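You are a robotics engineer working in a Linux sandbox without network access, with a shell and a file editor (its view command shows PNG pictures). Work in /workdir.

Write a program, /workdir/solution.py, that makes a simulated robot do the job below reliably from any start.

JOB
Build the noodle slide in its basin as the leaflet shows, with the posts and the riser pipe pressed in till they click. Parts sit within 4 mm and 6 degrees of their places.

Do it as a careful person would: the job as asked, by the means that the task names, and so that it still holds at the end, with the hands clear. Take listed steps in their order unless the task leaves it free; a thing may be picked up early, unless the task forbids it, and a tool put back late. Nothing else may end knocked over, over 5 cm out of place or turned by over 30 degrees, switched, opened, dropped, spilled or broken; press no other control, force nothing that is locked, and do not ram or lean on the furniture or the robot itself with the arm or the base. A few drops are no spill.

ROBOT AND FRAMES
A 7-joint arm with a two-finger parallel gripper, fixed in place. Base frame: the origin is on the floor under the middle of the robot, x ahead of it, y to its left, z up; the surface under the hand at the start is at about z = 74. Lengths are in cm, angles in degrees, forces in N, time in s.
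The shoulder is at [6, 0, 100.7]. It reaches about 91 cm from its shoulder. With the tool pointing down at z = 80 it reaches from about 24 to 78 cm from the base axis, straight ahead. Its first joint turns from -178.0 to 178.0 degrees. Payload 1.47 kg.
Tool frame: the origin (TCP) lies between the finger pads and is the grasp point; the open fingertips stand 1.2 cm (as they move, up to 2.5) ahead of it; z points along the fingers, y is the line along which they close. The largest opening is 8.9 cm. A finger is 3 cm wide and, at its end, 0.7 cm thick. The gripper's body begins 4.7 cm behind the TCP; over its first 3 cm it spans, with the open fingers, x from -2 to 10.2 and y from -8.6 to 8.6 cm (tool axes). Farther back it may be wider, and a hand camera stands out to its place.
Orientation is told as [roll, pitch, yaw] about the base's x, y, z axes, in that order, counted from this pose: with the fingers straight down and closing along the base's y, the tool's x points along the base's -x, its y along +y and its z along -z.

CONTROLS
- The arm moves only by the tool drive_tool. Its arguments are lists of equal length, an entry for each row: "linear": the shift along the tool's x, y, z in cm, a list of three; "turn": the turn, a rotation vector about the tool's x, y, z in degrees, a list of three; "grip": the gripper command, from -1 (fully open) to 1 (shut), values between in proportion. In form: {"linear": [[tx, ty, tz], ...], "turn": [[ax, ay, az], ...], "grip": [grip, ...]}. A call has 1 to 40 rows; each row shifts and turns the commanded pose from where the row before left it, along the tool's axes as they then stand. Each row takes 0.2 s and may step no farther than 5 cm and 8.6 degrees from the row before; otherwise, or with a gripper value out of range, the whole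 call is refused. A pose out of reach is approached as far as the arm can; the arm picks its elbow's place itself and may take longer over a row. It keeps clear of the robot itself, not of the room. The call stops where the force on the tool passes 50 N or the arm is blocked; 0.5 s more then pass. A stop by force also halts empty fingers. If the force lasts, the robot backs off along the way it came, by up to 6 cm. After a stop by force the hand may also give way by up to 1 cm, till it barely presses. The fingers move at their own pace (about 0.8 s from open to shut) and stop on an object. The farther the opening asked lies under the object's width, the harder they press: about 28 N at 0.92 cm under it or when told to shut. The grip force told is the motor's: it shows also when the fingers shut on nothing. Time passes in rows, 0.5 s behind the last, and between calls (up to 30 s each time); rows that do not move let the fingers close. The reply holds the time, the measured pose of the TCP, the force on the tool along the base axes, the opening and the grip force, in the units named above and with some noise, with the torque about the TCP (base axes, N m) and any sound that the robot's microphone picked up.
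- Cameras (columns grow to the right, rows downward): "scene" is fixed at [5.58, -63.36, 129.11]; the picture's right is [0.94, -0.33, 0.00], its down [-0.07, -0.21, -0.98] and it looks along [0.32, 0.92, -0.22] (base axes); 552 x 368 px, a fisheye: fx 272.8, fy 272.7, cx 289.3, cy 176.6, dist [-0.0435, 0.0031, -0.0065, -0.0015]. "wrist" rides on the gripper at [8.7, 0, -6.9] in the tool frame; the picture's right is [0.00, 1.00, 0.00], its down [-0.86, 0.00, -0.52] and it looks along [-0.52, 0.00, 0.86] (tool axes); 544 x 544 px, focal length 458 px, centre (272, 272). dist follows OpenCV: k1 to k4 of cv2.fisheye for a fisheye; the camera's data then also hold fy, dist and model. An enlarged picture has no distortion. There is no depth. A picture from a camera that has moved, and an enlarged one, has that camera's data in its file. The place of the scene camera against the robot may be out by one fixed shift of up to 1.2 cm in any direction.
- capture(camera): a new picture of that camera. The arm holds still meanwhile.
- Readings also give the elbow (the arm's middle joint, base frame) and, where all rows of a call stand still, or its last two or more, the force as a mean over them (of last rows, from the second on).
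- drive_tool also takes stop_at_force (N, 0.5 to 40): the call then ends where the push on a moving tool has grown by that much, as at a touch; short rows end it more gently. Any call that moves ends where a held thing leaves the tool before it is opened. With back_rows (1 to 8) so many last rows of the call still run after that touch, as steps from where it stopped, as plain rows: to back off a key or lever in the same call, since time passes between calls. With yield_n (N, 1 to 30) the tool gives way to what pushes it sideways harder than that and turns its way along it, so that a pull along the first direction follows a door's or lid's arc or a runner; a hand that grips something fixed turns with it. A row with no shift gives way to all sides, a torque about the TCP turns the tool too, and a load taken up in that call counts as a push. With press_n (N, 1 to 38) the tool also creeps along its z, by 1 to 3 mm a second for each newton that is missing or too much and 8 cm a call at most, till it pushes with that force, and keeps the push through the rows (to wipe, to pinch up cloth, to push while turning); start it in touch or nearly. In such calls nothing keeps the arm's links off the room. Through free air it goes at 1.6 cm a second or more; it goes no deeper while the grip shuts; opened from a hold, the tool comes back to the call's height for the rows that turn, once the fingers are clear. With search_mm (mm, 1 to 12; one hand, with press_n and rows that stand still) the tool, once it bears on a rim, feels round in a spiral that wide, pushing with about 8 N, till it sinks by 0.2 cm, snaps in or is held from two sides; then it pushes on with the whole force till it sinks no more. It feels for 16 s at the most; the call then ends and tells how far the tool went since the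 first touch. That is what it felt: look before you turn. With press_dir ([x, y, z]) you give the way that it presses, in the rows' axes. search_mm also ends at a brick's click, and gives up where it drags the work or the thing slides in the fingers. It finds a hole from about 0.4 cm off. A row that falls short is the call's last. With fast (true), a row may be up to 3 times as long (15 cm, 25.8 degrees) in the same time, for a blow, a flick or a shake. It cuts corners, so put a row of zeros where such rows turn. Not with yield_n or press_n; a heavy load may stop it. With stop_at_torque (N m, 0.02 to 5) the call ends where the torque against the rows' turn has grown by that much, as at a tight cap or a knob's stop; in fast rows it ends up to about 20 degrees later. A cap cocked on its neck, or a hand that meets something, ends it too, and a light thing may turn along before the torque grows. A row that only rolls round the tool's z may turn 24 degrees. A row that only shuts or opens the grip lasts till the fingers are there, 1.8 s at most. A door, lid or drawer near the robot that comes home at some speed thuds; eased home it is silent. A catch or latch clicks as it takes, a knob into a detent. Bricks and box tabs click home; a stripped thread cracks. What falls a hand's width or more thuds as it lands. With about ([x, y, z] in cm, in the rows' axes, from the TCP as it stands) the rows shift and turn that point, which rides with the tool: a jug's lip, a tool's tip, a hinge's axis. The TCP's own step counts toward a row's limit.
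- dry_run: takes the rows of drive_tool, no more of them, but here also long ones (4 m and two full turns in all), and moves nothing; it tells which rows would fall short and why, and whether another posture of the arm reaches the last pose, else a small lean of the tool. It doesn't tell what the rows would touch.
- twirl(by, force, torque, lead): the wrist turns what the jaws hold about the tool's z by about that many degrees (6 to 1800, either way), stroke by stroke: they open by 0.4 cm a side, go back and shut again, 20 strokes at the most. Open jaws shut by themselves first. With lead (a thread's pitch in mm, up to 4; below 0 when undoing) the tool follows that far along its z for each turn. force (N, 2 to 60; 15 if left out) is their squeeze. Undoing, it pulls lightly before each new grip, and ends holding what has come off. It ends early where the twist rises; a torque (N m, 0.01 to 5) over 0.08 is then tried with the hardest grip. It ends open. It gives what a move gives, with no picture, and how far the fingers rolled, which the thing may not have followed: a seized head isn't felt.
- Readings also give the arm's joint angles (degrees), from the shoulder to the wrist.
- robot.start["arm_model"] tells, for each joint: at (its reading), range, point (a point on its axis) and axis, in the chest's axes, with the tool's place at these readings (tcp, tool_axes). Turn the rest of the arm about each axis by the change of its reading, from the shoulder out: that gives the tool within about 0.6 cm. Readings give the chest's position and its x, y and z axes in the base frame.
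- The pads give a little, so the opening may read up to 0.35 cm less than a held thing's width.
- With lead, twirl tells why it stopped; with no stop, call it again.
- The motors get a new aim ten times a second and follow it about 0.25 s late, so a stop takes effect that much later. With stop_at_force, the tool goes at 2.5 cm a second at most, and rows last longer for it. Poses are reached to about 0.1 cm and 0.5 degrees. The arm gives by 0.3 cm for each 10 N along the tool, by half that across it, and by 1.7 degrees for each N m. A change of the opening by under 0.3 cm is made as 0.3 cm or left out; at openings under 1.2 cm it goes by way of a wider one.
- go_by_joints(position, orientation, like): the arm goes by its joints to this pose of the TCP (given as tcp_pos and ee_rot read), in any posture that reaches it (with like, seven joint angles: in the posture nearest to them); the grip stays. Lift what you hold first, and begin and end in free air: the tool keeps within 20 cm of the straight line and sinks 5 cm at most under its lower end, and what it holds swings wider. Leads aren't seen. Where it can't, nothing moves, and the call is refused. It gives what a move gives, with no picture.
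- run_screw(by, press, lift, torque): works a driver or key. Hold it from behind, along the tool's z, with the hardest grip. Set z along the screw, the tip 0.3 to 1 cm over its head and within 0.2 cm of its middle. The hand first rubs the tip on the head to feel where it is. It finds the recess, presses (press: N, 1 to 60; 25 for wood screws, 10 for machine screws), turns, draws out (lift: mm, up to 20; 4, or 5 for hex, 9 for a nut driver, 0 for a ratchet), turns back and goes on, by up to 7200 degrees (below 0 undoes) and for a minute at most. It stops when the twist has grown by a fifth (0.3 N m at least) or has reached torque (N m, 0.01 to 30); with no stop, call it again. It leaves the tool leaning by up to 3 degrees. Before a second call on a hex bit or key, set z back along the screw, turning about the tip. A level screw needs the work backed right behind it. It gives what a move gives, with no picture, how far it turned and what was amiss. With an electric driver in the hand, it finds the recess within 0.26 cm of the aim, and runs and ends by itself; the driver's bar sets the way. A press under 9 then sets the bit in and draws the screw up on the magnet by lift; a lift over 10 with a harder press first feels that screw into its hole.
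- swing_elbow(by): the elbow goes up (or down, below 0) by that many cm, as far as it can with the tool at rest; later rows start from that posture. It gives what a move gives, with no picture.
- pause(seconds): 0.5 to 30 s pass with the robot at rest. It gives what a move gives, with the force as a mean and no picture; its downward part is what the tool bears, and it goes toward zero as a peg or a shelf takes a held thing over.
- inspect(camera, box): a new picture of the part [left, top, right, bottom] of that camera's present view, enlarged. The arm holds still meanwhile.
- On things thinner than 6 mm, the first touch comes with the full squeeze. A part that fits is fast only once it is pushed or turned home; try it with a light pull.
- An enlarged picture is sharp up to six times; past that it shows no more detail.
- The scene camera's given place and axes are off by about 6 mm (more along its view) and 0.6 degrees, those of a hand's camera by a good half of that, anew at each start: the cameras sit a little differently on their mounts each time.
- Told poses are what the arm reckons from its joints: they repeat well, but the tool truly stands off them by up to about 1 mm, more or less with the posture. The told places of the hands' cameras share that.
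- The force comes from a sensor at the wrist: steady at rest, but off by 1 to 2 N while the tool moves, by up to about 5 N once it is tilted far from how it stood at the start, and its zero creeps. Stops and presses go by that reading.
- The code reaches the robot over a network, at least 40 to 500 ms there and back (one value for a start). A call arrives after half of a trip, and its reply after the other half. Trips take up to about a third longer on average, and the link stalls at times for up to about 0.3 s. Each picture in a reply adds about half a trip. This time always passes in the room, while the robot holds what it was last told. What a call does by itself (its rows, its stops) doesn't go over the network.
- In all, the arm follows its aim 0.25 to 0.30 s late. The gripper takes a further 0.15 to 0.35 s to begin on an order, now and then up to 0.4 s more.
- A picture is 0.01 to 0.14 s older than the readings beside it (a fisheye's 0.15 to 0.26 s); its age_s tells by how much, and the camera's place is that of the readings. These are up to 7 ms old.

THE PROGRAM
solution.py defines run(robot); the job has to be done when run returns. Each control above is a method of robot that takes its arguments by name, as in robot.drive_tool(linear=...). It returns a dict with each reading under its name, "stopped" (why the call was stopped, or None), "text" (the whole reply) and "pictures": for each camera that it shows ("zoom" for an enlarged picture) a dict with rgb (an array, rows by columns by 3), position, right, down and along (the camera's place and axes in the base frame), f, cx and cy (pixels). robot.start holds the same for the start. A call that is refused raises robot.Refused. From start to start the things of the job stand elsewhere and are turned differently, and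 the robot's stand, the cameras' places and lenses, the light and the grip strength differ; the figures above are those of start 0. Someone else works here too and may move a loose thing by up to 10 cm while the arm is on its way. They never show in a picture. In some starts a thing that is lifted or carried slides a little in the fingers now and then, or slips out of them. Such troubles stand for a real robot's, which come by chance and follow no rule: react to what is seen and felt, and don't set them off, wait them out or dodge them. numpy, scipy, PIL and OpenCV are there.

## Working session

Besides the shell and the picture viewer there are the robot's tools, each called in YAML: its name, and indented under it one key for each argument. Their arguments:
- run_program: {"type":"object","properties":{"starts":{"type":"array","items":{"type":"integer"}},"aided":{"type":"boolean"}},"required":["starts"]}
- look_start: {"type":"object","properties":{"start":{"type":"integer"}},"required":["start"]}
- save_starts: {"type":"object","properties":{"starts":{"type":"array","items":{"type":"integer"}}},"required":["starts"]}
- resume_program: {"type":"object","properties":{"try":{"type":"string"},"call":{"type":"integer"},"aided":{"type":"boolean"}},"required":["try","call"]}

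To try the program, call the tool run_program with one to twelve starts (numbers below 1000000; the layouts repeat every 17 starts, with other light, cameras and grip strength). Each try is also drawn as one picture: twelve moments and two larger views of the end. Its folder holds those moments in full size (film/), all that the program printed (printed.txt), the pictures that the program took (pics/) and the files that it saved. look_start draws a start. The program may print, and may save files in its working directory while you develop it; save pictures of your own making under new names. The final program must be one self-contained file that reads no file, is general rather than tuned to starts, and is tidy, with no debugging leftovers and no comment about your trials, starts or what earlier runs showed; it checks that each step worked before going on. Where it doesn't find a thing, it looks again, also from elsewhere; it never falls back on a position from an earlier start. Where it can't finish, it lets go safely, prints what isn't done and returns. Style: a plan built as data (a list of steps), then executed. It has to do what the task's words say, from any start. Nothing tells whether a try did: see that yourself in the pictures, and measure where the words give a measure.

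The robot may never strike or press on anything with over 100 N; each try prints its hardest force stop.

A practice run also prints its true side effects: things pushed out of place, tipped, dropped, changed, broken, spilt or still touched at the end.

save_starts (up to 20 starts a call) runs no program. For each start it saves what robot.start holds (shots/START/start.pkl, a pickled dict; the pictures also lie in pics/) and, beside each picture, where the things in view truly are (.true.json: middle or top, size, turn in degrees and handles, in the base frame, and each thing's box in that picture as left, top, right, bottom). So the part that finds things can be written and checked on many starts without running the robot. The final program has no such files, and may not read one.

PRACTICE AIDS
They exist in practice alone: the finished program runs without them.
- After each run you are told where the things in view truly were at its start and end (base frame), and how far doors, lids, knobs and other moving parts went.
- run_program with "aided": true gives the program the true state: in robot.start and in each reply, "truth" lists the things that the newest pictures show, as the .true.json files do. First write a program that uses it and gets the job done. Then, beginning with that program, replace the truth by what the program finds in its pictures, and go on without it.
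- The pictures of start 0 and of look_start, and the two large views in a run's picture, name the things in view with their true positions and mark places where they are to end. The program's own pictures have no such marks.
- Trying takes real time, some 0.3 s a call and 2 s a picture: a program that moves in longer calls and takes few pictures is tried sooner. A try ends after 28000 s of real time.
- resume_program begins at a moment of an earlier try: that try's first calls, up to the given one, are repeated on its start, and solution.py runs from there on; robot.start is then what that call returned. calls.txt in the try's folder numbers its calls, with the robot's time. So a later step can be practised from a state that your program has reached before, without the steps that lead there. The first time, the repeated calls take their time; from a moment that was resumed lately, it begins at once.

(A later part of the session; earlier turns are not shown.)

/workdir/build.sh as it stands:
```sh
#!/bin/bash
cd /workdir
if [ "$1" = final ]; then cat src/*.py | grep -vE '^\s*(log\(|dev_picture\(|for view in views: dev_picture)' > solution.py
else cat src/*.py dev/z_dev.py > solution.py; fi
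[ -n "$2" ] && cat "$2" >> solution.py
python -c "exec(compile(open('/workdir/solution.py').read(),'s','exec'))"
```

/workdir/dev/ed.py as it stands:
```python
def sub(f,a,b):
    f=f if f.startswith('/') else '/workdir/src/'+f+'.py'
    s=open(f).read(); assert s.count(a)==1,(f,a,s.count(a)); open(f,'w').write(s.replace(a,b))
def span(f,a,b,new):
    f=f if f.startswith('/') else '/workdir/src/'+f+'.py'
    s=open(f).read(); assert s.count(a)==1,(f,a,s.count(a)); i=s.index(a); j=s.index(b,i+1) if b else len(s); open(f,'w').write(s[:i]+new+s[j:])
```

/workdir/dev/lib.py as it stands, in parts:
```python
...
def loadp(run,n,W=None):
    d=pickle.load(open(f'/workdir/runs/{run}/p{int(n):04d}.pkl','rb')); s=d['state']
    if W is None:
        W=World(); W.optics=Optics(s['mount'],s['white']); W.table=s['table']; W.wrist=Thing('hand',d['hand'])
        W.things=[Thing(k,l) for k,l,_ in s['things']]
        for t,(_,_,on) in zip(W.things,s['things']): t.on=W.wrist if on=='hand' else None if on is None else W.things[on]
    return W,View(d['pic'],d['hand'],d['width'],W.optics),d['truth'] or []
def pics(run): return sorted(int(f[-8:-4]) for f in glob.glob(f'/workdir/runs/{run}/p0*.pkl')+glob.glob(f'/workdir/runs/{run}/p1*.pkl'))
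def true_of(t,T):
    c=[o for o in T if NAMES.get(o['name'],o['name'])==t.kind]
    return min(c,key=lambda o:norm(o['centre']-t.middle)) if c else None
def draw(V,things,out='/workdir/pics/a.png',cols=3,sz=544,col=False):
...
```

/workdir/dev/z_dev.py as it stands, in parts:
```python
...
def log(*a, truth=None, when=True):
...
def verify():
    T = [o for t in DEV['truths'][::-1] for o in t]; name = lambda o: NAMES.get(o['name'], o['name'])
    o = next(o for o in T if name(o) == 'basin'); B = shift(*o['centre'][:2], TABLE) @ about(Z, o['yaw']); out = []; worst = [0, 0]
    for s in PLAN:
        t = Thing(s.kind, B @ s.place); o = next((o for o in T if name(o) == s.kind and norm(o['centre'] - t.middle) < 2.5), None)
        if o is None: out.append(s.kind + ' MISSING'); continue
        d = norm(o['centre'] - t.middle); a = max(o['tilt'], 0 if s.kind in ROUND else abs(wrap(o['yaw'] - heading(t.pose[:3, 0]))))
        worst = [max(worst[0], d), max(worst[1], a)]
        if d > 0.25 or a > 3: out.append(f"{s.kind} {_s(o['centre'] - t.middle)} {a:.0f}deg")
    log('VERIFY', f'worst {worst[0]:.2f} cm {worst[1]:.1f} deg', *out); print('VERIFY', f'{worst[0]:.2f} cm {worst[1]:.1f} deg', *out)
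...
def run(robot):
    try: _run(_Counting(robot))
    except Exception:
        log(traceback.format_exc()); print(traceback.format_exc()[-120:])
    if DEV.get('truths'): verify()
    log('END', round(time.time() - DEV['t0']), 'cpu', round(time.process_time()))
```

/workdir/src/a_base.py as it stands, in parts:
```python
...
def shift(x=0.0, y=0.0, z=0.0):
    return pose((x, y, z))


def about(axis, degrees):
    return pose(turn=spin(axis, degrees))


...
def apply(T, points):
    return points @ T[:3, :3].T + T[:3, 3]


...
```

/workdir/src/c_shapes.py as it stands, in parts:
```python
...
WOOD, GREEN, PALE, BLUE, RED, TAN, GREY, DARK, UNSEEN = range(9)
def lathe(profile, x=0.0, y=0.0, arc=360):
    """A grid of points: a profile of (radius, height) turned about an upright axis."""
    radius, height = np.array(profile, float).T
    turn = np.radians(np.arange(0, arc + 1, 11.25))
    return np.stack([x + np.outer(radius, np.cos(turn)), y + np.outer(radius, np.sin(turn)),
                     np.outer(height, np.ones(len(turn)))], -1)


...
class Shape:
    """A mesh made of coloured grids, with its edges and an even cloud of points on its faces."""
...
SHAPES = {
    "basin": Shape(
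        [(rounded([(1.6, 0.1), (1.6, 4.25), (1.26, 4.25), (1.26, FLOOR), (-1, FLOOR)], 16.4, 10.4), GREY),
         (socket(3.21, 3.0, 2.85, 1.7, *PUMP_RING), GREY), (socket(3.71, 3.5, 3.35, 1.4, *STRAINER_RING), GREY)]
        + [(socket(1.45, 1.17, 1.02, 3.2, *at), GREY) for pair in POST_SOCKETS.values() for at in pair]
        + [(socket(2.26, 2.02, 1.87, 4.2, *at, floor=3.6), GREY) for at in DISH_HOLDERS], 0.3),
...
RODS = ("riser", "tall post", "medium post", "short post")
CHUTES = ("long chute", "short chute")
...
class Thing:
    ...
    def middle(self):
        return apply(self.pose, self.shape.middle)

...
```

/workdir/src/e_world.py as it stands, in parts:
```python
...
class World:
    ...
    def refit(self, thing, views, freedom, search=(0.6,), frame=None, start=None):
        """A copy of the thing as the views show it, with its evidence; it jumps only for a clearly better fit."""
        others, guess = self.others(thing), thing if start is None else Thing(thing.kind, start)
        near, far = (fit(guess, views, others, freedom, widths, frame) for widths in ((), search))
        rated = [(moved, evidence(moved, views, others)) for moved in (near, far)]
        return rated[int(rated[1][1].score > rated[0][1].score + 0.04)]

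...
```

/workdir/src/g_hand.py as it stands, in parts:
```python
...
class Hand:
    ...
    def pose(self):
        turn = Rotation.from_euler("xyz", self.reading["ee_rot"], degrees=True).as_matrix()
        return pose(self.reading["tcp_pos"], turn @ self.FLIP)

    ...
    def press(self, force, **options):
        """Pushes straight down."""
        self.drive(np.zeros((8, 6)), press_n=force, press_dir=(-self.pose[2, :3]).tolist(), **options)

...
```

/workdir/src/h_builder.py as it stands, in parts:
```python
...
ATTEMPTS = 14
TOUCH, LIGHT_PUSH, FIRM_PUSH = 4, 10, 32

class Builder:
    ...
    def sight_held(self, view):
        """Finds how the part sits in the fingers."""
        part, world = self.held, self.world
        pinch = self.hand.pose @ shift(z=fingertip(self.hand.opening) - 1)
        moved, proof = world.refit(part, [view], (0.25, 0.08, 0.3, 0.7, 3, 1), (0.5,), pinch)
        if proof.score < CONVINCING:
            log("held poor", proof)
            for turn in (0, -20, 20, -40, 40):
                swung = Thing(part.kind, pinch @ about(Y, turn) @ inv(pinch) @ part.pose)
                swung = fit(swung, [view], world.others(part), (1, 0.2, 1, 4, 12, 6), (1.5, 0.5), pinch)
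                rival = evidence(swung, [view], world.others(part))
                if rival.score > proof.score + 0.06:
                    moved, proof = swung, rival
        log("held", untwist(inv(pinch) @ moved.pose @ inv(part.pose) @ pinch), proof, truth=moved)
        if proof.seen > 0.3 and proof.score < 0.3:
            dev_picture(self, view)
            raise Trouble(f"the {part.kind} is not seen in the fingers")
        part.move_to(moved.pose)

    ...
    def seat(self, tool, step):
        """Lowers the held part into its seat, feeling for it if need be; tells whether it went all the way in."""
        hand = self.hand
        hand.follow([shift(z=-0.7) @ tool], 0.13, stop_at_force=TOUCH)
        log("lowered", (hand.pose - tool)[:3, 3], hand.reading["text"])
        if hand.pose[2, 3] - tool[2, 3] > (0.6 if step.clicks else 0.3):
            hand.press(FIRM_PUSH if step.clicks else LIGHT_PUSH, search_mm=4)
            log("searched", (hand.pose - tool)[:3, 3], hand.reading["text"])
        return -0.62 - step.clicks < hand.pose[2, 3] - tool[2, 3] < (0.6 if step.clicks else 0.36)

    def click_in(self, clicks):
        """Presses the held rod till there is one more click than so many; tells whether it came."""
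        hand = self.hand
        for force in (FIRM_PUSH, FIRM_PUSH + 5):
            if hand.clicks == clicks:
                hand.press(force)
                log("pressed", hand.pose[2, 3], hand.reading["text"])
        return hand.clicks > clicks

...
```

run_program:
  starts: [5,6,7,8,9,10,11,12,13,14,15,16]
  aided: true

```text
start 5: the program did not end by itself; ended at 70 s after 39 calls; force stops 0; side effects: none; picture: runs/020_start5/film.png
truly, at the start (base frame, cm): noodle basin middle [51.0, 4.8, 76.1], turned -94.0 degrees; long chute middle [44.0, 29.8, 76.7], turned -8.0 degrees; short chute middle [53.7, 45.5, 76.5], turned 180.0 degrees; long chute middle [49.1, 38.1, 76.7], turned 178.0 degrees; relish dish middle [32.4, 41.1, 75.6], turned -133.0 degrees; relish dish middle [27.9, 31.5, 75.6], turned 119.0 degrees; relish dish middle [53.6, 56.6, 75.6], turned 31.0 degrees; pump screen middle [38.8, -33.4, 75.8], turned 146.0 degrees; water pump middle [64.8, -46.8, 77.6], turned -152.0 degrees; pump spout middle [40.3, 53.6, 75.8], turned -164.0 degrees; noodle strainer middle [36.8, -22.8, 76.2], turned -5.0 degrees; short post middle [72.3, -36.4, 75.0], turned -150.0 degrees; short post middle [47.5, -43.3, 75.0], turned -39.0 degrees; medium post middle [54.4, -31.3, 80.0], turned -101.0 degrees; medium post middle [61.9, -20.0, 80.0], turned -101.0 degrees; tall post middle [60.9, -24.9, 82.3], turned -101.0 degrees
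truly, at the end (base frame, cm): noodle basin middle [51.0, 4.8, 76.1], turned -94.0 degrees; long chute middle [44.0, 29.8, 76.7], turned -8.0 degrees; short chute middle [53.7, 45.5, 76.5], turned 180.0 degrees; long chute middle [49.1, 38.1, 76.7], turned 178.0 degrees; relish dish middle [32.4, 41.1, 75.6], turned -133.0 degrees; relish dish middle [27.9, 31.5, 75.6], turned 119.0 degrees; relish dish middle [53.6, 56.6, 75.6], turned 31.0 degrees; pump screen middle [38.8, -33.4, 75.8], turned 146.0 degrees; pump spout middle [40.3, 53.6, 75.8], turned -164.0 degrees; noodle strainer middle [36.8, -22.8, 76.2], turned -5.0 degrees; short post middle [72.3, -36.4, 75.0], turned -150.0 degrees; short post middle [47.5, -43.3, 75.0], turned -39.0 degrees; medium post middle [54.4, -31.3, 80.0], turned -101.0 degrees; medium post middle [61.9, -20.0, 80.0], turned -101.0 degrees; tall post middle [60.9, -24.9, 82.3], turned -101.0 degrees; tall post middle [60.0, -29.8, 82.3], turned -101.0 degrees

start 6: the program ran to its end; ended at 1314 s after 583 calls; force stops 0; side effects: none; picture: runs/020_start6/film.png
truly, at the start (base frame, cm): noodle basin middle [44.9, 15.7, 76.1], turned -90.0 degrees; long chute middle [45.2, 64.2, 76.7], turned 72.0 degrees; short chute middle [58.3, 63.2, 76.5], turned 80.0 degrees; long chute middle [48.1, 44.9, 76.7], turned 15.0 degrees; relish dish middle [32.1, 39.0, 75.6], turned -14.0 degrees; relish dish middle [30.8, 46.7, 75.6], turned 21.0 degrees; relish dish middle [32.9, 56.6, 75.6], turned -83.0 degrees; pump screen middle [36.1, -8.9, 75.8], turned 0.0 degrees; water pump middle [39.4, -33.3, 77.6], turned 155.0 degrees; pump spout middle [31.2, 67.5, 75.8], turned -32.0 degrees; noodle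 strainer middle [39.8, -19.7, 76.2], turned 149.0 degrees; short post middle [64.1, -0.3, 75.0], turned 58.0 degrees; short post middle [48.1, -8.3, 75.0], turned -152.0 degrees; medium post middle [61.3, -24.8, 80.0], turned -66.0 degrees; medium post middle [61.0, -11.3, 80.0], turned -66.0 degrees; tall post middle [63.0, -15.8, 82.3], turned -66.0 degrees
truly, at the end (base frame, cm): noodle basin middle [45.0, 15.7, 76.1], turned -90.0 degrees; long chute middle [38.0, 12.5, 81.8], turned 90.0 degrees; short chute middle [47.0, 3.9, 86.7], turned -180.0 degrees; long chute middle [51.9, 16.1, 91.3], turned -90.0 degrees; relish dish middle [45.0, 9.3, 79.2], turned 84.0 degrees; relish dish middle [44.9, 14.5, 79.2], turned -34.0 degrees; relish dish middle [45.0, 19.7, 79.2], turned -126.0 degrees; pump screen middle [51.9, 29.2, 76.6], turned 39.0 degrees; water pump middle [51.9, 29.2, 78.4], turned -122.0 degrees; pump spout middle [51.8, 27.3, 97.0], turned -92.0 degrees; noodle strainer middle [38.7, 26.9, 77.0], turned -83.0 degrees; medium post middle [50.5, 3.9, 80.1], turned 59.0 degrees; medium post middle [43.7, 3.9, 80.1], turned -174.0 degrees; tall post middle [51.9, 21.5, 82.3], turned -51.0 degrees; tall post middle [52.0, 10.5, 82.3], turned -3.0 degrees; riser pipe middle [51.9, 29.2, 88.7], turned 23.0 degrees
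Trying again: the fingers missed the dish.
Trying again: things are not where they were.
The noodle slide is built.
VERIFY 0.33 cm 4.0 deg riser MISSING tall post MISSING spout (-0.2 -0.07 -0.25) 4deg

start 7: the simulator could not run this start; take another

start 8: the simulator could not run this start; take another

start 9: the simulator could not run this start; take another

start 10: the program did not end by itself; ended at 55 s after 39 calls; force stops 0; side effects: none; picture: runs/020_start10/film.png
truly, at the start (base frame, cm): noodle basin middle [47.2, 12.4, 76.1], turned 20.0 degrees; long chute middle [50.7, 34.5, 76.7], turned 180.0 degrees; short chute middle [61.2, 59.7, 76.5], turned 108.0 degrees; long chute middle [51.6, 41.5, 76.7], turned -175.0 degrees; relish dish middle [48.6, 51.5, 75.6], turned 111.0 degrees; relish dish middle [33.4, 42.2, 75.6], turned -116.0 degrees; relish dish middle [38.7, 53.1, 75.6], turned 91.0 degrees; pump screen middle [31.3, -30.2, 75.8], turned -20.0 degrees; water pump middle [44.6, -26.4, 77.6], turned 92.0 degrees; pump spout middle [40.3, 62.4, 75.8], turned -94.0 degrees; noodle strainer middle [34.8, -15.2, 76.2], turned 117.0 degrees; short post middle [51.3, -9.7, 75.0], turned 21.0 degrees; short post middle [63.9, -21.0, 75.0], turned 144.0 degrees; medium post middle [56.0, -15.9, 80.0], turned -90.0 degrees; tall post middle [56.0, -20.9, 82.3], turned -90.0 degrees; tall post middle [56.0, -25.9, 82.3], turned -90.0 degrees
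truly, at the end (base frame, cm): noodle basin middle [47.2, 12.4, 76.1], turned 20.0 degrees; long chute middle [50.7, 34.5, 76.7], turned 180.0 degrees; short chute middle [61.2, 59.7, 76.5], turned 108.0 degrees; long chute middle [51.6, 41.5, 76.7], turned -175.0 degrees; relish dish middle [48.6, 51.5, 75.6], turned 111.0 degrees; relish dish middle [33.4, 42.2, 75.6], turned -116.0 degrees; relish dish middle [38.7, 53.1, 75.6], turned 91.0 degrees; pump screen middle [31.3, -30.2, 75.8], turned -20.0 degrees; water pump middle [44.6, -26.4, 77.6], turned 92.0 degrees; pump spout middle [40.3, 62.4, 75.8], turned -94.0 degrees; noodle strainer middle [34.8, -15.2, 76.2], turned 117.0 degrees; short post middle [51.3, -9.7, 75.0], turned 21.0 degrees; medium post middle [56.0, -15.9, 80.0], turned -90.0 degrees; leaflet middle [81.6, 6.2, 87.3], turned -89.0 degrees

start 11: the program ran to its end; ended at 1453 s after 669 calls; force stops 0; side effects: none; picture: runs/020_start11/film.png
truly, at the start (base frame, cm): noodle basin middle [49.6, 21.7, 76.1], turned -91.0 degrees; long chute middle [50.7, 44.5, 76.7], turned 180.0 degrees; short chute middle [57.9, 60.3, 76.5], turned -174.0 degrees; long chute middle [52.4, 53.1, 76.7], turned -180.0 degrees; relish dish middle [28.6, 18.6, 75.6], turned -155.0 degrees; relish dish middle [35.8, 69.6, 75.6], turned -82.0 degrees; relish dish middle [31.7, 59.4, 75.6], turned 180.0 degrees; pump screen middle [28.7, -26.0, 75.8], turned 158.0 degrees; water pump middle [30.6, 0.7, 77.6], turned 154.0 degrees; pump spout middle [47.2, 72.1, 75.8], turned 168.0 degrees; noodle strainer middle [44.6, -30.7, 76.2], turned -101.0 degrees; short post middle [61.7, -5.9, 75.0], turned -161.0 degrees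; short post middle [45.2, -4.3, 75.8], turned -89.0 degrees; medium post middle [49.1, -17.3, 80.0], turned -79.0 degrees; medium post middle [51.8, -4.0, 80.0], turned -79.0 degrees; tall post middle [52.7, -8.9, 82.3], turned -79.0 degrees
truly, at the end (base frame, cm): noodle basin middle [49.3, 21.3, 76.1], turned -91.0 degrees; long chute middle [56.3, 21.5, 91.3], turned -91.0 degrees; short chute middle [51.3, 9.4, 86.7], turned 179.0 degrees; long chute middle [42.3, 18.1, 81.8], turned 89.0 degrees; relish dish middle [49.4, 20.2, 79.2], turned -110.0 degrees; relish dish middle [49.2, 14.9, 79.2], turned -79.0 degrees; relish dish middle [49.4, 25.3, 79.2], turned 88.0 degrees; pump screen middle [56.4, 34.7, 76.6], turned 161.0 degrees; water pump middle [56.4, 34.6, 78.4], turned 177.0 degrees; pump spout middle [56.4, 32.7, 97.0], turned -90.0 degrees; noodle strainer middle [43.3, 32.7, 77.0], turned 22.0 degrees; medium post middle [54.6, 9.4, 80.1], turned -110.0 degrees; medium post middle [47.8, 9.5, 80.1], turned -157.0 degrees; tall post middle [56.2, 16.0, 82.3], turned -29.0 degrees; tall post middle [56.4, 27.0, 82.3], turned -42.0 degrees; riser pipe middle [56.4, 34.6, 88.7], turned 13.0 degrees
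Trying again: it slipped out of the fingers.
Trying again: the short post does not click.
The noodle slide is built.
VERIFY 0.31 cm 4.0 deg riser MISSING tall post MISSING spout (-0.1 -0.15 -0.25) 4deg

start 12: the program ran to its end; ended at 1397 s after 648 calls; force stops 0; side effects: none; picture: runs/020_start12/film.png
truly, at the start (base frame, cm): noodle basin middle [51.6, 20.5, 76.1], turned -94.0 degrees; long chute middle [61.0, 46.0, 76.7], turned 176.0 degrees; short chute middle [64.6, 64.7, 76.5], turned 89.0 degrees; long chute middle [43.1, 64.6, 76.7], turned -16.0 degrees; relish dish middle [30.2, 20.7, 75.6], turned 48.0 degrees; relish dish middle [27.9, 30.1, 75.6], turned -87.0 degrees; relish dish middle [37.7, 46.0, 75.6], turned -134.0 degrees; pump screen middle [42.2, -18.5, 75.8], turned -158.0 degrees; water pump middle [30.3, 0.2, 77.6], turned -78.0 degrees; pump spout middle [30.9, 38.2, 75.8], turned -165.0 degrees; noodle strainer middle [41.4, -6.0, 76.2], turned -94.0 degrees; short post middle [55.7, -31.9, 75.0], turned -151.0 degrees; short post middle [47.4, -17.8, 75.0], turned 164.0 degrees; medium post middle [53.1, -17.9, 80.0], turned -79.0 degrees; medium post middle [55.9, -4.7, 80.0], turned -79.0 degrees; tall post middle [56.8, -9.6, 82.3], turned -79.0 degrees
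truly, at the end (base frame, cm): noodle basin middle [51.4, 20.1, 76.1], turned -93.0 degrees; long chute middle [44.3, 17.2, 81.8], turned 87.0 degrees; short chute middle [52.9, 8.2, 86.7], turned 177.0 degrees; long chute middle [58.5, 20.1, 91.3], turned -93.0 degrees; relish dish middle [51.3, 18.8, 79.2], turned 92.0 degrees; relish dish middle [51.7, 24.1, 79.2], turned 180.0 degrees; relish dish middle [51.2, 13.7, 79.2], turned -139.0 degrees; pump screen middle [59.2, 33.2, 76.6], turned -99.0 degrees; water pump middle [59.2, 33.2, 78.4], turned -43.0 degrees; pump spout middle [59.1, 31.3, 97.0], turned -93.0 degrees; noodle strainer middle [45.9, 31.7, 77.0], turned 12.0 degrees; medium post middle [56.3, 8.0, 80.1], turned -112.0 degrees; medium post middle [49.5, 8.4, 80.1], turned -152.0 degrees; tall post middle [58.1, 14.5, 82.3], turned -19.0 degrees; tall post middle [58.7, 25.5, 82.3], turned -56.0 degrees; riser pipe middle [59.2, 33.2, 88.7], turned 34.0 degrees
Trying again: the short post does not click.
Trying again: the short chute has turned too far in the fingers.
The noodle slide is built.
VERIFY 0.28 cm 4.0 deg riser MISSING spout (0.1 -0.09 -0.25) 4deg

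start 13: the simulator could not run this start; take another

start 14: the program ran to its end; ended at 1733 s after 704 calls; force stops 0; side effects: none; picture: runs/020_start14/film.png
truly, at the start (base frame, cm): noodle basin middle [40.1, 4.1, 76.1], turned 87.0 degrees; long chute middle [45.3, 29.1, 76.7], turned -173.0 degrees; short chute middle [70.3, 41.4, 76.5], turned -5.0 degrees; long chute middle [48.2, 38.7, 76.7], turned 179.0 degrees; relish dish middle [25.5, 29.7, 75.6], turned 71.0 degrees; relish dish middle [25.8, 37.7, 75.6], turned 19.0 degrees; relish dish middle [40.0, 50.7, 75.6], turned 158.0 degrees; pump screen middle [35.6, -34.2, 75.8], turned 131.0 degrees; water pump middle [25.8, -33.8, 77.6], turned -81.0 degrees; pump spout middle [28.7, 55.7, 75.8], turned 161.0 degrees; noodle strainer middle [32.9, -22.4, 76.2], turned -63.0 degrees; short post middle [55.2, -36.5, 75.5], turned 17.0 degrees; short post middle [59.5, -9.9, 75.0], turned 152.0 degrees; medium post middle [46.5, -33.8, 80.0], turned -103.0 degrees; medium post middle [54.4, -22.7, 80.0], turned -103.0 degrees; tall post middle [53.2, -27.6, 82.3], turned -103.0 degrees
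truly, at the end (base frame, cm): noodle basin middle [40.0, 4.0, 76.1], turned 87.0 degrees; long chute middle [47.2, 6.8, 81.8], turned -93.0 degrees; short chute middle [38.7, 15.9, 86.7], turned -3.0 degrees; long chute middle [33.0, 4.0, 91.3], turned 87.0 degrees; relish dish middle [40.1, 5.2, 79.2], turned 49.0 degrees; relish dish middle [40.4, 10.4, 79.2], turned 21.0 degrees; relish dish middle [39.8, 0.1, 79.2], turned 78.0 degrees; pump screen middle [32.2, -9.0, 76.6], turned 47.0 degrees; water pump middle [32.2, -9.0, 78.4], turned -47.0 degrees; pump spout middle [32.3, -7.1, 97.0], turned 86.0 degrees; noodle strainer middle [45.5, -7.6, 77.0], turned -98.0 degrees; medium post middle [35.2, 16.1, 80.1], turned -66.0 degrees; medium post middle [42.0, 15.7, 80.1], turned -133.0 degrees; tall post middle [32.7, -1.4, 82.3], turned 41.0 degrees; riser pipe middle [32.2, -9.0, 88.7], turned -21.0 degrees
Trying again: the strainer is not where it was.
Trying again: the short post does not click.
Trying again: the short post does not click.
The noodle slide is built.
VERIFY 0.33 cm 4.0 deg riser MISSING short chute (0.26 0 0.05) 0deg spout (-0.1 0.19 -0.25) 4deg

start 15: the program ran to its end; ended at 1478 s after 692 calls; force stops 1, the hardest at 50 N; side effects: none; picture: runs/020_start15/film.png
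truly, at the start (base frame, cm): noodle basin middle [51.1, 20.3, 76.1], turned -94.0 degrees; long chute middle [55.7, 44.8, 76.7], turned 171.0 degrees; short chute middle [51.3, 72.3, 76.5], turned -133.0 degrees; long chute middle [50.7, 52.5, 76.7], turned 180.0 degrees; relish dish middle [33.7, 67.5, 75.6], turned -118.0 degrees; relish dish middle [34.4, 46.9, 75.6], turned 3.0 degrees; relish dish middle [31.1, 31.2, 75.6], turned -96.0 degrees; pump screen middle [35.1, -19.3, 75.8], turned 5.0 degrees; water pump middle [39.6, -28.5, 77.6], turned 123.0 degrees; pump spout middle [33.6, 55.4, 75.8], turned -59.0 degrees; noodle strainer middle [40.5, -5.6, 76.2], turned -91.0 degrees; short post middle [31.3, 21.3, 75.0], turned -52.0 degrees; short post middle [64.4, -11.3, 75.0], turned 146.0 degrees; medium post middle [50.7, -18.7, 80.0], turned -99.0 degrees; medium post middle [57.7, -7.1, 80.0], turned -99.0 degrees; tall post middle [57.0, -12.1, 82.3], turned -99.0 degrees
truly, at the end (base frame, cm): noodle basin middle [51.1, 20.3, 76.1], turned -94.0 degrees; long chute middle [44.0, 17.5, 81.8], turned 86.0 degrees; short chute middle [52.4, 8.5, 86.7], turned 176.0 degrees; long chute middle [58.2, 20.2, 91.3], turned -94.0 degrees; relish dish middle [50.8, 14.0, 79.2], turned -116.0 degrees; relish dish middle [51.1, 19.2, 79.2], turned 24.0 degrees; relish dish middle [51.3, 24.3, 79.2], turned -179.0 degrees; pump screen middle [58.9, 33.3, 76.6], turned 116.0 degrees; water pump middle [58.8, 33.3, 78.4], turned -157.0 degrees; pump spout middle [58.7, 31.4, 97.0], turned -93.0 degrees; noodle strainer middle [45.7, 32.0, 77.0], turned -8.0 degrees; medium post middle [55.9, 8.2, 80.1], turned -117.0 degrees; medium post middle [49.1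, 8.6, 80.1], turned -165.0 degrees; tall post middle [57.8, 14.7, 82.3], turned -32.0 degrees; tall post middle [58.4, 25.7, 82.3], turned -65.0 degrees; riser pipe middle [58.8, 33.3, 88.7], turned 30.0 degrees
Trying again: the short post does not click.
Trying again: the short post does not click.
The noodle slide is built.
VERIFY 0.32 cm 3.0 deg riser MISSING tall post MISSING spout (-0.2 -0.05 -0.25) 3deg

start 16: the program ran to its end; ended at 1414 s after 654 calls; force stops 0; side effects: none; picture: runs/020_start16/film.png
truly, at the start (base frame, cm): noodle basin middle [50.2, 4.9, 76.1], turned -90.0 degrees; long chute middle [53.1, 31.0, 76.7], turned -174.0 degrees; short chute middle [63.0, 54.0, 76.5], turned 146.0 degrees; long chute middle [51.0, 42.5, 76.7], turned 179.0 degrees; relish dish middle [48.3, 58.2, 75.6], turned -127.0 degrees; relish dish middle [30.8, 19.0, 75.6], turned -82.0 degrees; relish dish middle [31.3, 29.5, 75.6], turned 27.0 degrees; pump screen middle [39.9, -46.1, 75.8], turned -140.0 degrees; water pump middle [32.8, -29.6, 77.6], turned 82.0 degrees; pump spout middle [31.9, 42.3, 75.8], turned -116.0 degrees; noodle strainer middle [33.0, -20.1, 76.2], turned -94.0 degrees; short post middle [43.9, -32.8, 75.0], turned -161.0 degrees; short post middle [60.8, -29.1, 75.4], turned 55.0 degrees; medium post middle [51.8, -32.3, 80.0], turned -84.0 degrees; medium post middle [55.5, -19.3, 80.0], turned -84.0 degrees; tall post middle [56.1, -24.2, 82.3], turned -84.0 degrees
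truly, at the end (base frame, cm): noodle basin middle [49.9, 4.5, 76.1], turned -89.0 degrees; long chute middle [43.0, 1.2, 81.8], turned 91.0 degrees; short chute middle [52.2, -7.3, 86.7], turned -180.0 degrees; long chute middle [56.9, 4.9, 91.3], turned -90.0 degrees; relish dish middle [50.1, -1.9, 79.2], turned 0.0 degrees; relish dish middle [49.9, 3.4, 79.2], turned -25.0 degrees; relish dish middle [49.9, 8.6, 79.2], turned -57.0 degrees; pump screen middle [56.9, 18.2, 76.6], turned -16.0 degrees; water pump middle [56.8, 18.2, 78.4], turned 99.0 degrees; pump spout middle [56.9, 16.3, 97.0], turned -90.0 degrees; noodle strainer middle [43.7, 15.7, 77.0], turned 57.0 degrees; medium post middle [55.5, -7.2, 80.1], turned 74.0 degrees; medium post middle [48.7, -7.3, 80.1], turned 160.0 degrees; tall post middle [56.9, 10.4, 82.3], turned -41.0 degrees; tall post middle [57.0, -0.6, 82.3], turned 5.0 degrees; riser pipe middle [56.8, 18.2, 88.7], turned 12.0 degrees
Trying again: it slipped out of the fingers.
Trying again: the short post does not click.
The noodle slide is built.
VERIFY 0.32 cm 4.0 deg riser MISSING tall post MISSING spout (0.2 0.01 -0.25) 4deg
```

```bash
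cd /workdir; free -m; cat /sys/fs/cgroup/memory.max 2>/dev/null; tail -3 runs/020_start5/printed.txt runs/020_start5/log.txt runs/020_start10/log.txt| cut -c1-200; grep -h END runs/020_*/log.txt; grep -E "posture|refused" runs/020_*/log.txt | cut -c9-230; echo; grep -n -m1 -B6 -A4 "hardest" runs/020_start15/log.txt | cut -c1-330; echo; grep -B6 -A8 "turned too far" runs/020_start12/log.txt | cut -c1-220; echo;  grep -B4 -A10 "fingers missed" runs/020_start6/log.txt | cut -c1-220
```

```text
               total        used        free      shared  buff/cache   available
Mem:            3984         356        2928          13         929        3627
Swap:              0           0           0
#669 1452s END 2745 cpu 273
#648 1397s END 2567 cpu 253
#704 1732s END 2950 cpu 297
#692 1478s END 2704 cpu 284
#654 1413s END 2573 cpu 238
#583 1312s END 2464 cpu 216
_start12/log.txt:#236 514s refused go_by_joints it found no way there; nothing moved (-9.6 5.4 -2.8 145.1 84.1 -57.2 -11.2) (37.07 -32.18 98.69) (16.53 2.21 -1.1 125.95 30.81 9.85 -24.09) (64.22 14.36 101.09)
_start15/log.txt:#242 520s refused go_by_joints it found no way there; nothing moved (-10.5 4.5 -2.3 147.1 82.4 -57.1 -9.2) (36.5 -32.2 98.59) (16.29 1.32 -0.85 127.52 30.04 9.68 -23.03) (63.5 14.17 100.61)
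_start16/log.txt:#239 505s refused go_by_joints it found no way there; nothing moved (-10.8 5 -3.1 136.9 87.6 -35.8 -38.7) (45.05 -30.84 95.6) (0.44 -28.47 0 164.09 96.69 29.16 48.81) (44.22 5.64 92.29)
_start16/log.txt:#240 505s refused go_by_joints it found no way there; nothing moved (-10.8 5 -3.1 136.9 87.6 -35.8 -38.7) (45.05 -30.84 95.6) (-5.18 -11.74 -1.55 150.49 92.14 -3.32 5.05) (47.94 -13.95 91.33)
_start16/log.txt:#243 510s refused go_by_joints it found no way there; nothing moved (-4 -11.6 -2.7 150.5 92 -3.6 5.2) (47.92 -13.99 91.26) (0.44 -28.47 0 164.09 96.69 29.16 48.81) (44.22 5.64 92.29)
_start16/log.txt:#570 1258s refused go_by_joints it found no way there; nothing moved (43.6 47.6 2.7 47.2 -2.7 54.7 -101.4) (62.05 55.7 104.07) (23.73 27.97 0.93 73.37 6.2 55.65 -18.22) (69.1 30.68 105.33)
_start6/log.txt:#264 610s refused go_by_joints it found no way there; nothing moved (-19.5 6.1 -3.8 142.9 73.8 -54.4 -12.4) (35.91 -38.46 100.59) (12.28 -5.84 -1.4 135.87 24.87 8.2 -25.06) (60.62 8.83 100.66)
_start6/log.txt:#301 686s refused go_by_joints it found no way there; nothing moved (-38.2 -1.5 7.4 139.5 -56.6 -12.9 5.5) (57.42 -18.12 97.92) (-8.89 -7.88 -0.47 130.55 -27.81 35.12 2.71) (55.76 -11.94 99.28)

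170-#476 1058s gripped medium post 2.00 F: [-0.1, -0.2, -1.3] | mean force: [-0.16, -0.02, -1.32] | w: 1.96
171-#480 1064s basin (-0.07 -0.08 0.08) [s0.3 c0.99 e0.83 k1.00] TRUE-EST (0.05 -0.21 0.03) tilt 0 dyaw -0.6
172-#480 1064s held (-0.04 0 0.03 -0.51 -0.07 0.03) [s1.0 c1.00 e0.93 k1.00] TRUE-EST (-0.05 -0.2 0.07) tilt 0
173-#482 1069s basin (0.01 0.03 -0.01) [s0.3 c0.99 e0.76 k1.00] TRUE-EST (0.02 -0.2 0.03) tilt 0 dyaw -0.6
174-#482 1069s held (-0.07 -0.04 0.06 -0.07 0.19 0.03) [s1.0 c0.99 e0.91 k0.99] TRUE-EST (0 -0.19 0.08) tilt 0
175-#486 1080s lowered (-0.02 0 0.13) F: [-0.5, 0.2, -1.3] | w: 1.96 | stopped in row 26: touch
176:#487 1081s pressed 84.45 F: [-2.4, -0.8, -0.6] | mean force: [-6.18, -1.81, 15.37] | w: 1.96 | heard: snap | stops so far: 1, the hardest at 50 N | stopped in row 5: the force on the tool passed its limit at 50 N (the readings are from after the stop); the commanded pose is now the measured one
177-#493 1091s update riser (-0.09 -0.08 0) [s0.9 c1.00 e0.87 k0.37]
178-#493 1091s STEP riser 1.16 1.60 0 goal
179-#497 1101s update riser (0.05 -0.05 0) [s1.0 c1.00 e0.89 k0.18]
180-#501 1109s gripped riser 1.60 F: [0.2, 0.0, -1.1] | mean force: [-0.18, 0.2, -1.27] | w: 1.61 | stops so far: 1, the hardest at 50 N

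#538 1177s basin (0.41 -0.19 1.76) [s0.4 c0.85 e0.66 k1.00] TRUE-EST (0.15 -0.03 0.02) tilt 0 dyaw -0.3
#538 1177s held poor [s1.0 c0.89 e0.55 k0.27]
#538 1177s held (0.01 0.01 0.01 0 0 -0.09) [s1.0 c0.89 e0.55 k0.27] TRUE-EST (-0.01 -0.01 0.04) tilt 0 dyaw -0.1
#540 1181s basin (0 -0.02 0) [s0.4 c0.83 e0.62 k0.84] TRUE-EST (0.17 -0.03 0.02) tilt 0 dyaw -0.3
#540 1181s held poor [s1.0 c0.89 e0.60 k0.26]
#540 1181s held (0.82 -0.01 -0.01 0.53 11.09 0.68) [s1.0 c0.94 e0.55 k0.61] TRUE-EST (-1.16 -0.51 1.31) tilt 0 dyaw 4.2
#540 1181s TROUBLE the short chute has turned too far in the fingers F: [0.1, 0.2, -0.3] | w: 4.8
#557 1221s match short chute (34.67 -16.37 76.55) 0.00 [s1.0 c0.79 e0.81 k0.86] TRUE-EST (-0.07 -0.03 -0.05) tilt 0 dyaw -0.1
#557 1221s match short chute (34.62 -13.87 76.08) 77.00 [s1.0 c0.42 e0.38 k0.25] TRUE-EST (-0.02 -2.53 0.42) tilt 0 dyaw -5.1
#557 1221s match short chute (34.65 -16.37 76.47) 0.08 [s1.0 c0.79 e0.86 k0.86] TRUE-EST (-0.05 -0.03 0.03) tilt 0 dyaw -0.1
#557 1221s check dish (0.06 0.03 -0.04 -0.37 0.2 0.02) [s0.7 c0.72 e0.72 k0.42] [s0.7 c0.77 e0.77 k0.33] TRUE-EST (0.13 -0.13 0.1) tilt 0
#557 1221s check dish (0.01 0 0.01 0.04 -0.62 0) [s0.4 c0.62 e0.70 k0.33] [s0.4 c0.62 e0.72 k0.33] TRUE-EST (0.27 -0.04 0.1) tilt 0
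#557 1221s check long chute (0.07 -0.08 0.03 -0.16 0.03 0.23) [s0.8 c1.00 e0.64 k0.84] [s0.8 c0.99 e0.76 k0.83] TRUE-EST (0.22 0.11 0.06) tilt 0 dyaw -0.3
#557 1221s searched []
#560 1233s update short chute (0.01 0.01 -0.05) [s1.0 c0.75 e0.89 k0.57] TRUE-EST (-0.07 -0.04 0) tilt 0 dyaw -0.1

#164 358s update dish (0.03 0.02 0) [s1.0 c0.93 e0.83 k0.87] TRUE-EST (0.08 -0.01 0) tilt 0
#164 358s STEP dish 2.88 4.50 0 goal
#167 366s update dish (-0.02 0.03 0) [s1.0 c0.93 e0.61 k0.72] TRUE-EST (0.1 -0.05 0) tilt 0
#171 375s gripped dish 4.50 F: [0.3, -0.1, 0.3] | mean force: [0.35, 0.03, 0.27] | w: 0.0
#171 375s TROUBLE the fingers missed the dish F: [0.3, -0.1, 0.3] | mean force: [0.35, 0.03, 0.27] | w: 0.0
#177 390s update dish (-0.02 0.02 0) [s1.0 c0.11 e0.13 k0.08] TRUE-EST (-2.18 -2.96 0) tilt 0
#177 390s TROUBLE things are not where they were F: [0.1, 0.2, 0.1] | w: 6.84
#189 411s match dish (29.67 36.1 75.6) 0.00 [s1.0 c0.90 e0.74 k0.85] TRUE-EST (0.13 0 0) tilt 0
#189 411s match dish (29.52 35.98 76.19) 70.00 [s1.0 c0.43 e0.45 k0.74] TRUE-EST (0.28 0.12 -0.59) tilt 0
#189 411s match dish (29.66 36.07 75.56) 1.19 [s1.0 c0.91 e0.74 k0.85] TRUE-EST (0.14 0.03 0.04) tilt 0
#189 411s check strainer (0.08 -0.01 0.05 -0.29 -0.04 -0.07) [s1.0 c0.99 e0.73 k0.98] [s1.0 c0.99 e0.81 k0.98] TRUE-EST (0.13 -0.01 0.1) tilt 0
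#189 411s check screen (0.1 -0.06 -0.03 -1.17 -0.85 -0.07) [s0.7 c0.77 e0.78 k0.36] [s0.5 c0.76 e0.82 k0.41] TRUE-EST (0.13 -0.01 0.1) tilt 0
#189 411s check pump (0.11 0.01 0.05 -0.23 -0.15 0.23) [s1.0 c0.99 e0.57 k1.00] [s1.0 c1.00 e0.80 k1.00] TRUE-EST (0.13 -0.11 0.05) tilt 0
#189 411s check dish (0.07 -0.03 -0.01 -1.2 -0.98 -0.54) [s1.0 c0.86 e0.82 k0.72] [s1.0 c0.86 e0.88 k0.73] TRUE-EST (0.13 -0.01 0.1) tilt 0
#189 411s check dish (0.07 -0.05 0 -1.03 -0.28 -0.08) [s0.9 c0.78 e0.77 k0.62] [s0.9 c0.78 e0.80 k0.59] TRUE-EST (0.13 -0.01 0.1) tilt 0tail: option used in invalid context -- 3
```

View /workdir/runs/020_start16/film.png

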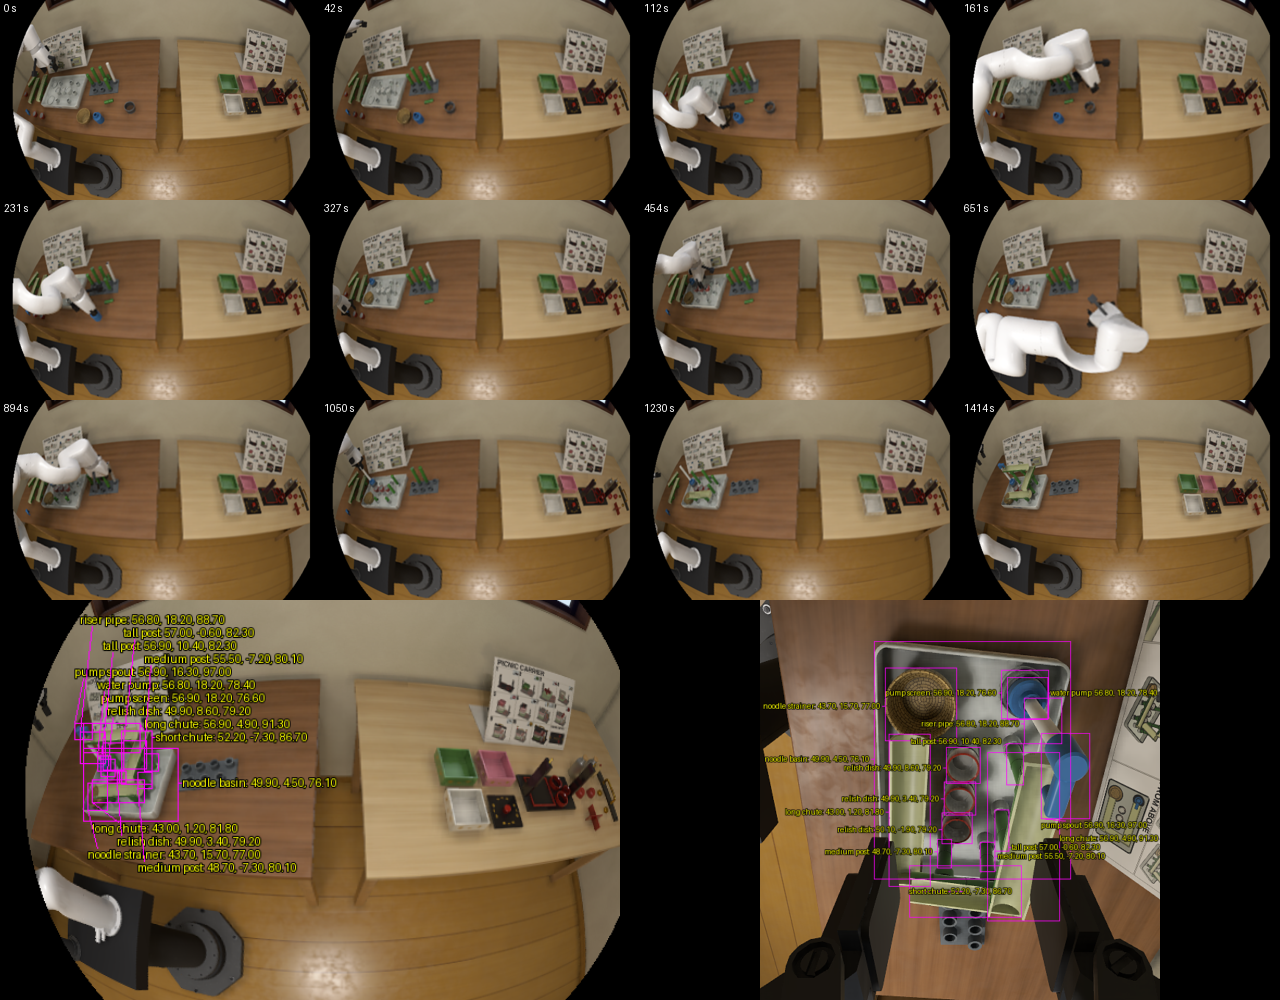

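```bash
cd /workdir/dev; python - <<'EOF'
from lib import *
W,v,T=loadp('020_start12',538); W2,v2,T2=loadp('020_start12',540)
held=[t for t in W.things if t.on is W.wrist]
draw([v],held,'/tmp/1.png'); draw([v],held,'/tmp/2.png',col=True); draw([v2],[],'/tmp/3.png')
cv2.imwrite('/workdir/pics/a.png',np.hstack([cv2.imread(f'/tmp/{i}.png') for i in (1,2,3)])); print(W.optics.white)
import resource; print(resource.getrusage(0).ru_maxrss/1e3)
EOF
for s in 5 10; do tail -n 2 ../runs/020_start$s/log.txt | cut -c1-200; tail -n 2 ../runs/020_start$s/printed.txt; done
```

```text
(np.float64(0.036039936483197366), np.float64(-0.14639299218497825))
125.084
#30 52s match leaflet (80.29 6.51 87.36) 0.00 [s1.0 c0.89 e0.61 k0.80]
#39 69s match rack (57.78 -26.93 75.35) 0.00 [s1.0 c0.94 e0.64 k0.82]
#39 55s match pump (44.73 -26.43 77.65) 0.00 [s1.0 c0.96 e0.79 k0.93] TRUE-EST (-0.13 0.03 -0.05) tilt 0
#39 55s match spout (40.4 62.39 75.8) 0.00 [s1.0 c0.95 e0.69 k0.99] TRUE-EST (-0.1 0.01 0) tilt 0 dyaw 0.1
```

View /workdir/pics/a.png

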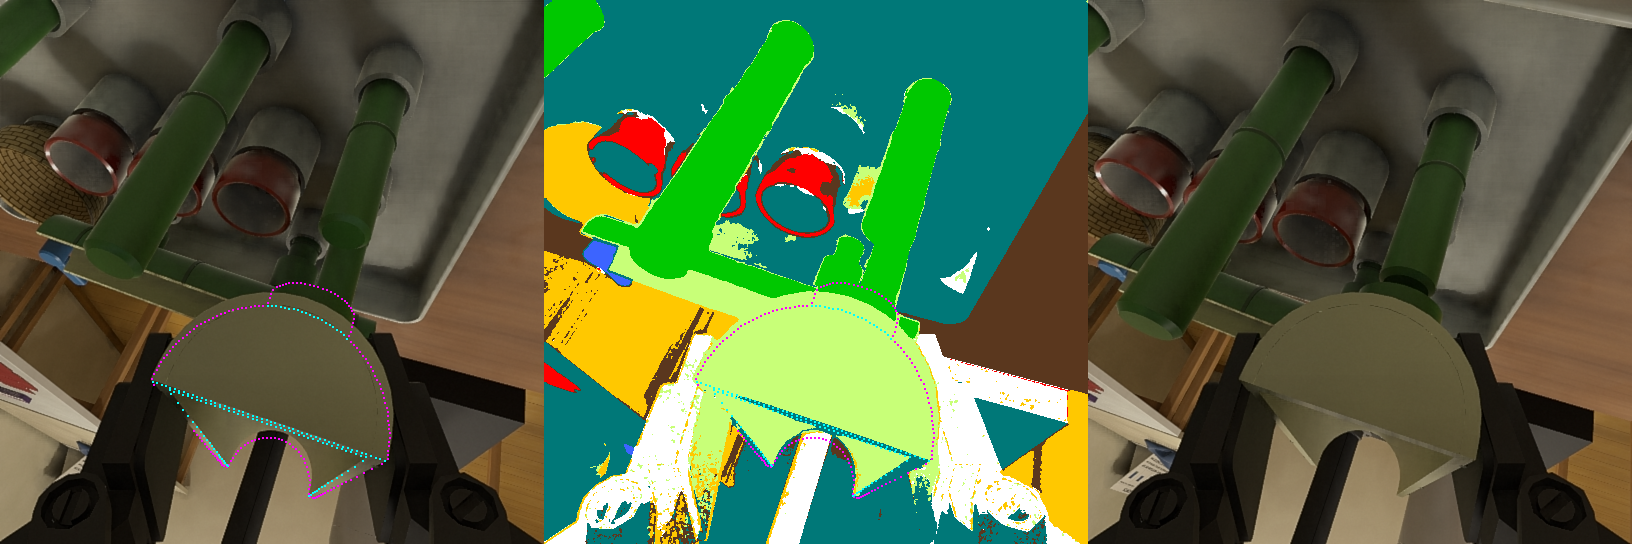

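```bash
cd /workdir/dev; cat > t_chute.py <<'EOF'
from lib import *
import lib
def shape(half, feet, rim, drop, outer=2.4, foot=1.43):
    inner, back = outer-0.3, 0.32 - half
    pipe = lathe([(0, -half), (outer, -half), (outer, half), (inner, half), (inner, back), (0, back)], arc=180)[..., [2, 0, 1]] * [1, -1, -1]
    pipe = np.concatenate([pipe[:, :1], pipe - (0, 0, drop), pipe[:, -1:]], 1)
    cut = np.array([[(-half, 0, 0), (back, 0, 0)], [(-half, outer, 0), (back, inner, 0)], [(half, outer, 0), (half, inner, 0)]])
    slope = shift(z=rim) @ about(Y, 4)
    pieces = [(pipe, [PALE, GREEN, PALE, PALE, PALE]), (cut, PALE), (cut[:, ::-1] * [1, -1, 1], PALE)]
    return Shape([(apply(slope, grid), colour) for grid, colour in pieces] + [(lathe([(0, 0), (foot, 0), (foot, rim - 2.25 - 0.07 * x), (0, rim - 2.25 - 0.07 * x)], x), GREEN) for x in (-feet, feet)])
S=[]
for run in ['020_start12','020_start6','020_start11','020_start14','020_start15','020_start16','017_start2','017_start4']:
    for n in pics(run)[-30:]:
        W,v,T=loadp(run,n); h=[t for t in W.things if t.on is W.wrist and t.kind in CHUTES]
        if h: S.append((W,v,h[0],T))
S=S[::2]; print(len(S))
for drop,dr,outer in [(0,0,2.4),(0.1,0,2.4),(0.15,0,2.4),(0.2,0,2.4),(0.25,0,2.4),(0.15,0.06,2.4),(0.2,0.06,2.4),(0.15,-0.06,2.4)]:
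    SHAPES['long chute']=shape(11.27,5.5,4.69+dr,drop,outer); SHAPES['short chute']=shape(8,3.4,4.55+dr,drop,outer); R=[]
    for W,v,p,T in S:
        pinch=v.hand@shift(z=1.3)
        m,e=W.refit(p,[v],(0.25,0.08,0.3,0.7,3,1),(0.5,),pinch); R.append((e.score,e.edges,e.contour,true_of(m,T)['centre'][2]-m.middle[2]))
    print(drop,dr,outer,np.mean(R,0).round(3),np.min(R,0).round(2))
EOF
python t_chute.py
```

```text
26
0 0 2.4 [0.672 0.676 0.724 0.045] [ 0.4   0.35  0.27 -0.4 ]
0.1 0 2.4 [0.656 0.671 0.725 0.048] [ 0.44  0.38  0.27 -0.44]
0.15 0 2.4 [0.642 0.669 0.716 0.045] [ 0.47  0.42  0.27 -0.52]
0.2 0 2.4 [0.629 0.66  0.721 0.029] [ 0.48  0.46  0.27 -0.46]
0.25 0 2.4 [0.614 0.652 0.71  0.028] [ 0.49  0.46  0.27 -0.47]
0.15 0.06 2.4 [0.628 0.661 0.717 0.057] [ 0.44  0.38  0.27 -0.47]
0.2 0.06 2.4 [0.623 0.651 0.732 0.042] [ 0.43  0.4   0.27 -0.44]
0.15 -0.06 2.4 [ 0.646  0.657  0.734 -0.018] [ 0.48  0.4   0.27 -0.53]
```

```bash
cd /workdir/dev; python - <<'EOF'
from ed import *
sub('h_builder','if rival.score > proof.score + 0.06:','if rival.score > proof.score + 0.06 and rival.edges > proof.edges + 0.06:')
sub('h_builder','TOUCH, LIGHT_PUSH, FIRM_PUSH = 4, 10, 32','TOUCH, LIGHT_PUSH, FIRM_PUSHES = 4, 10, (22, 30, 37)')
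sub('h_builder','hand.press(FIRM_PUSH if step.clicks','hand.press(FIRM_PUSHES[0] if step.clicks')
sub('h_builder','for force in (FIRM_PUSH, FIRM_PUSH + 5):','for force in FIRM_PUSHES:')
sub('h_builder','log("pressed", hand.pose[2, 3]','log("pressed", force, hand.pose[2, 3]')
sub('/workdir/dev/z_dev.py',"'cpu', round(time.process_time()))","'cpu', round(time.process_time()), 'MB', __import__('resource').getrusage(0).ru_maxrss // 1000)")
sub('/workdir/dev/z_dev.py',"if o is None: out.append(s.kind + ' MISSING'); continue","if o is None: out += [s.kind + ' MISSING'] * (s.kind not in RODS); continue")
EOF
cd ..; ./build.sh
```

```text
(no output)
```

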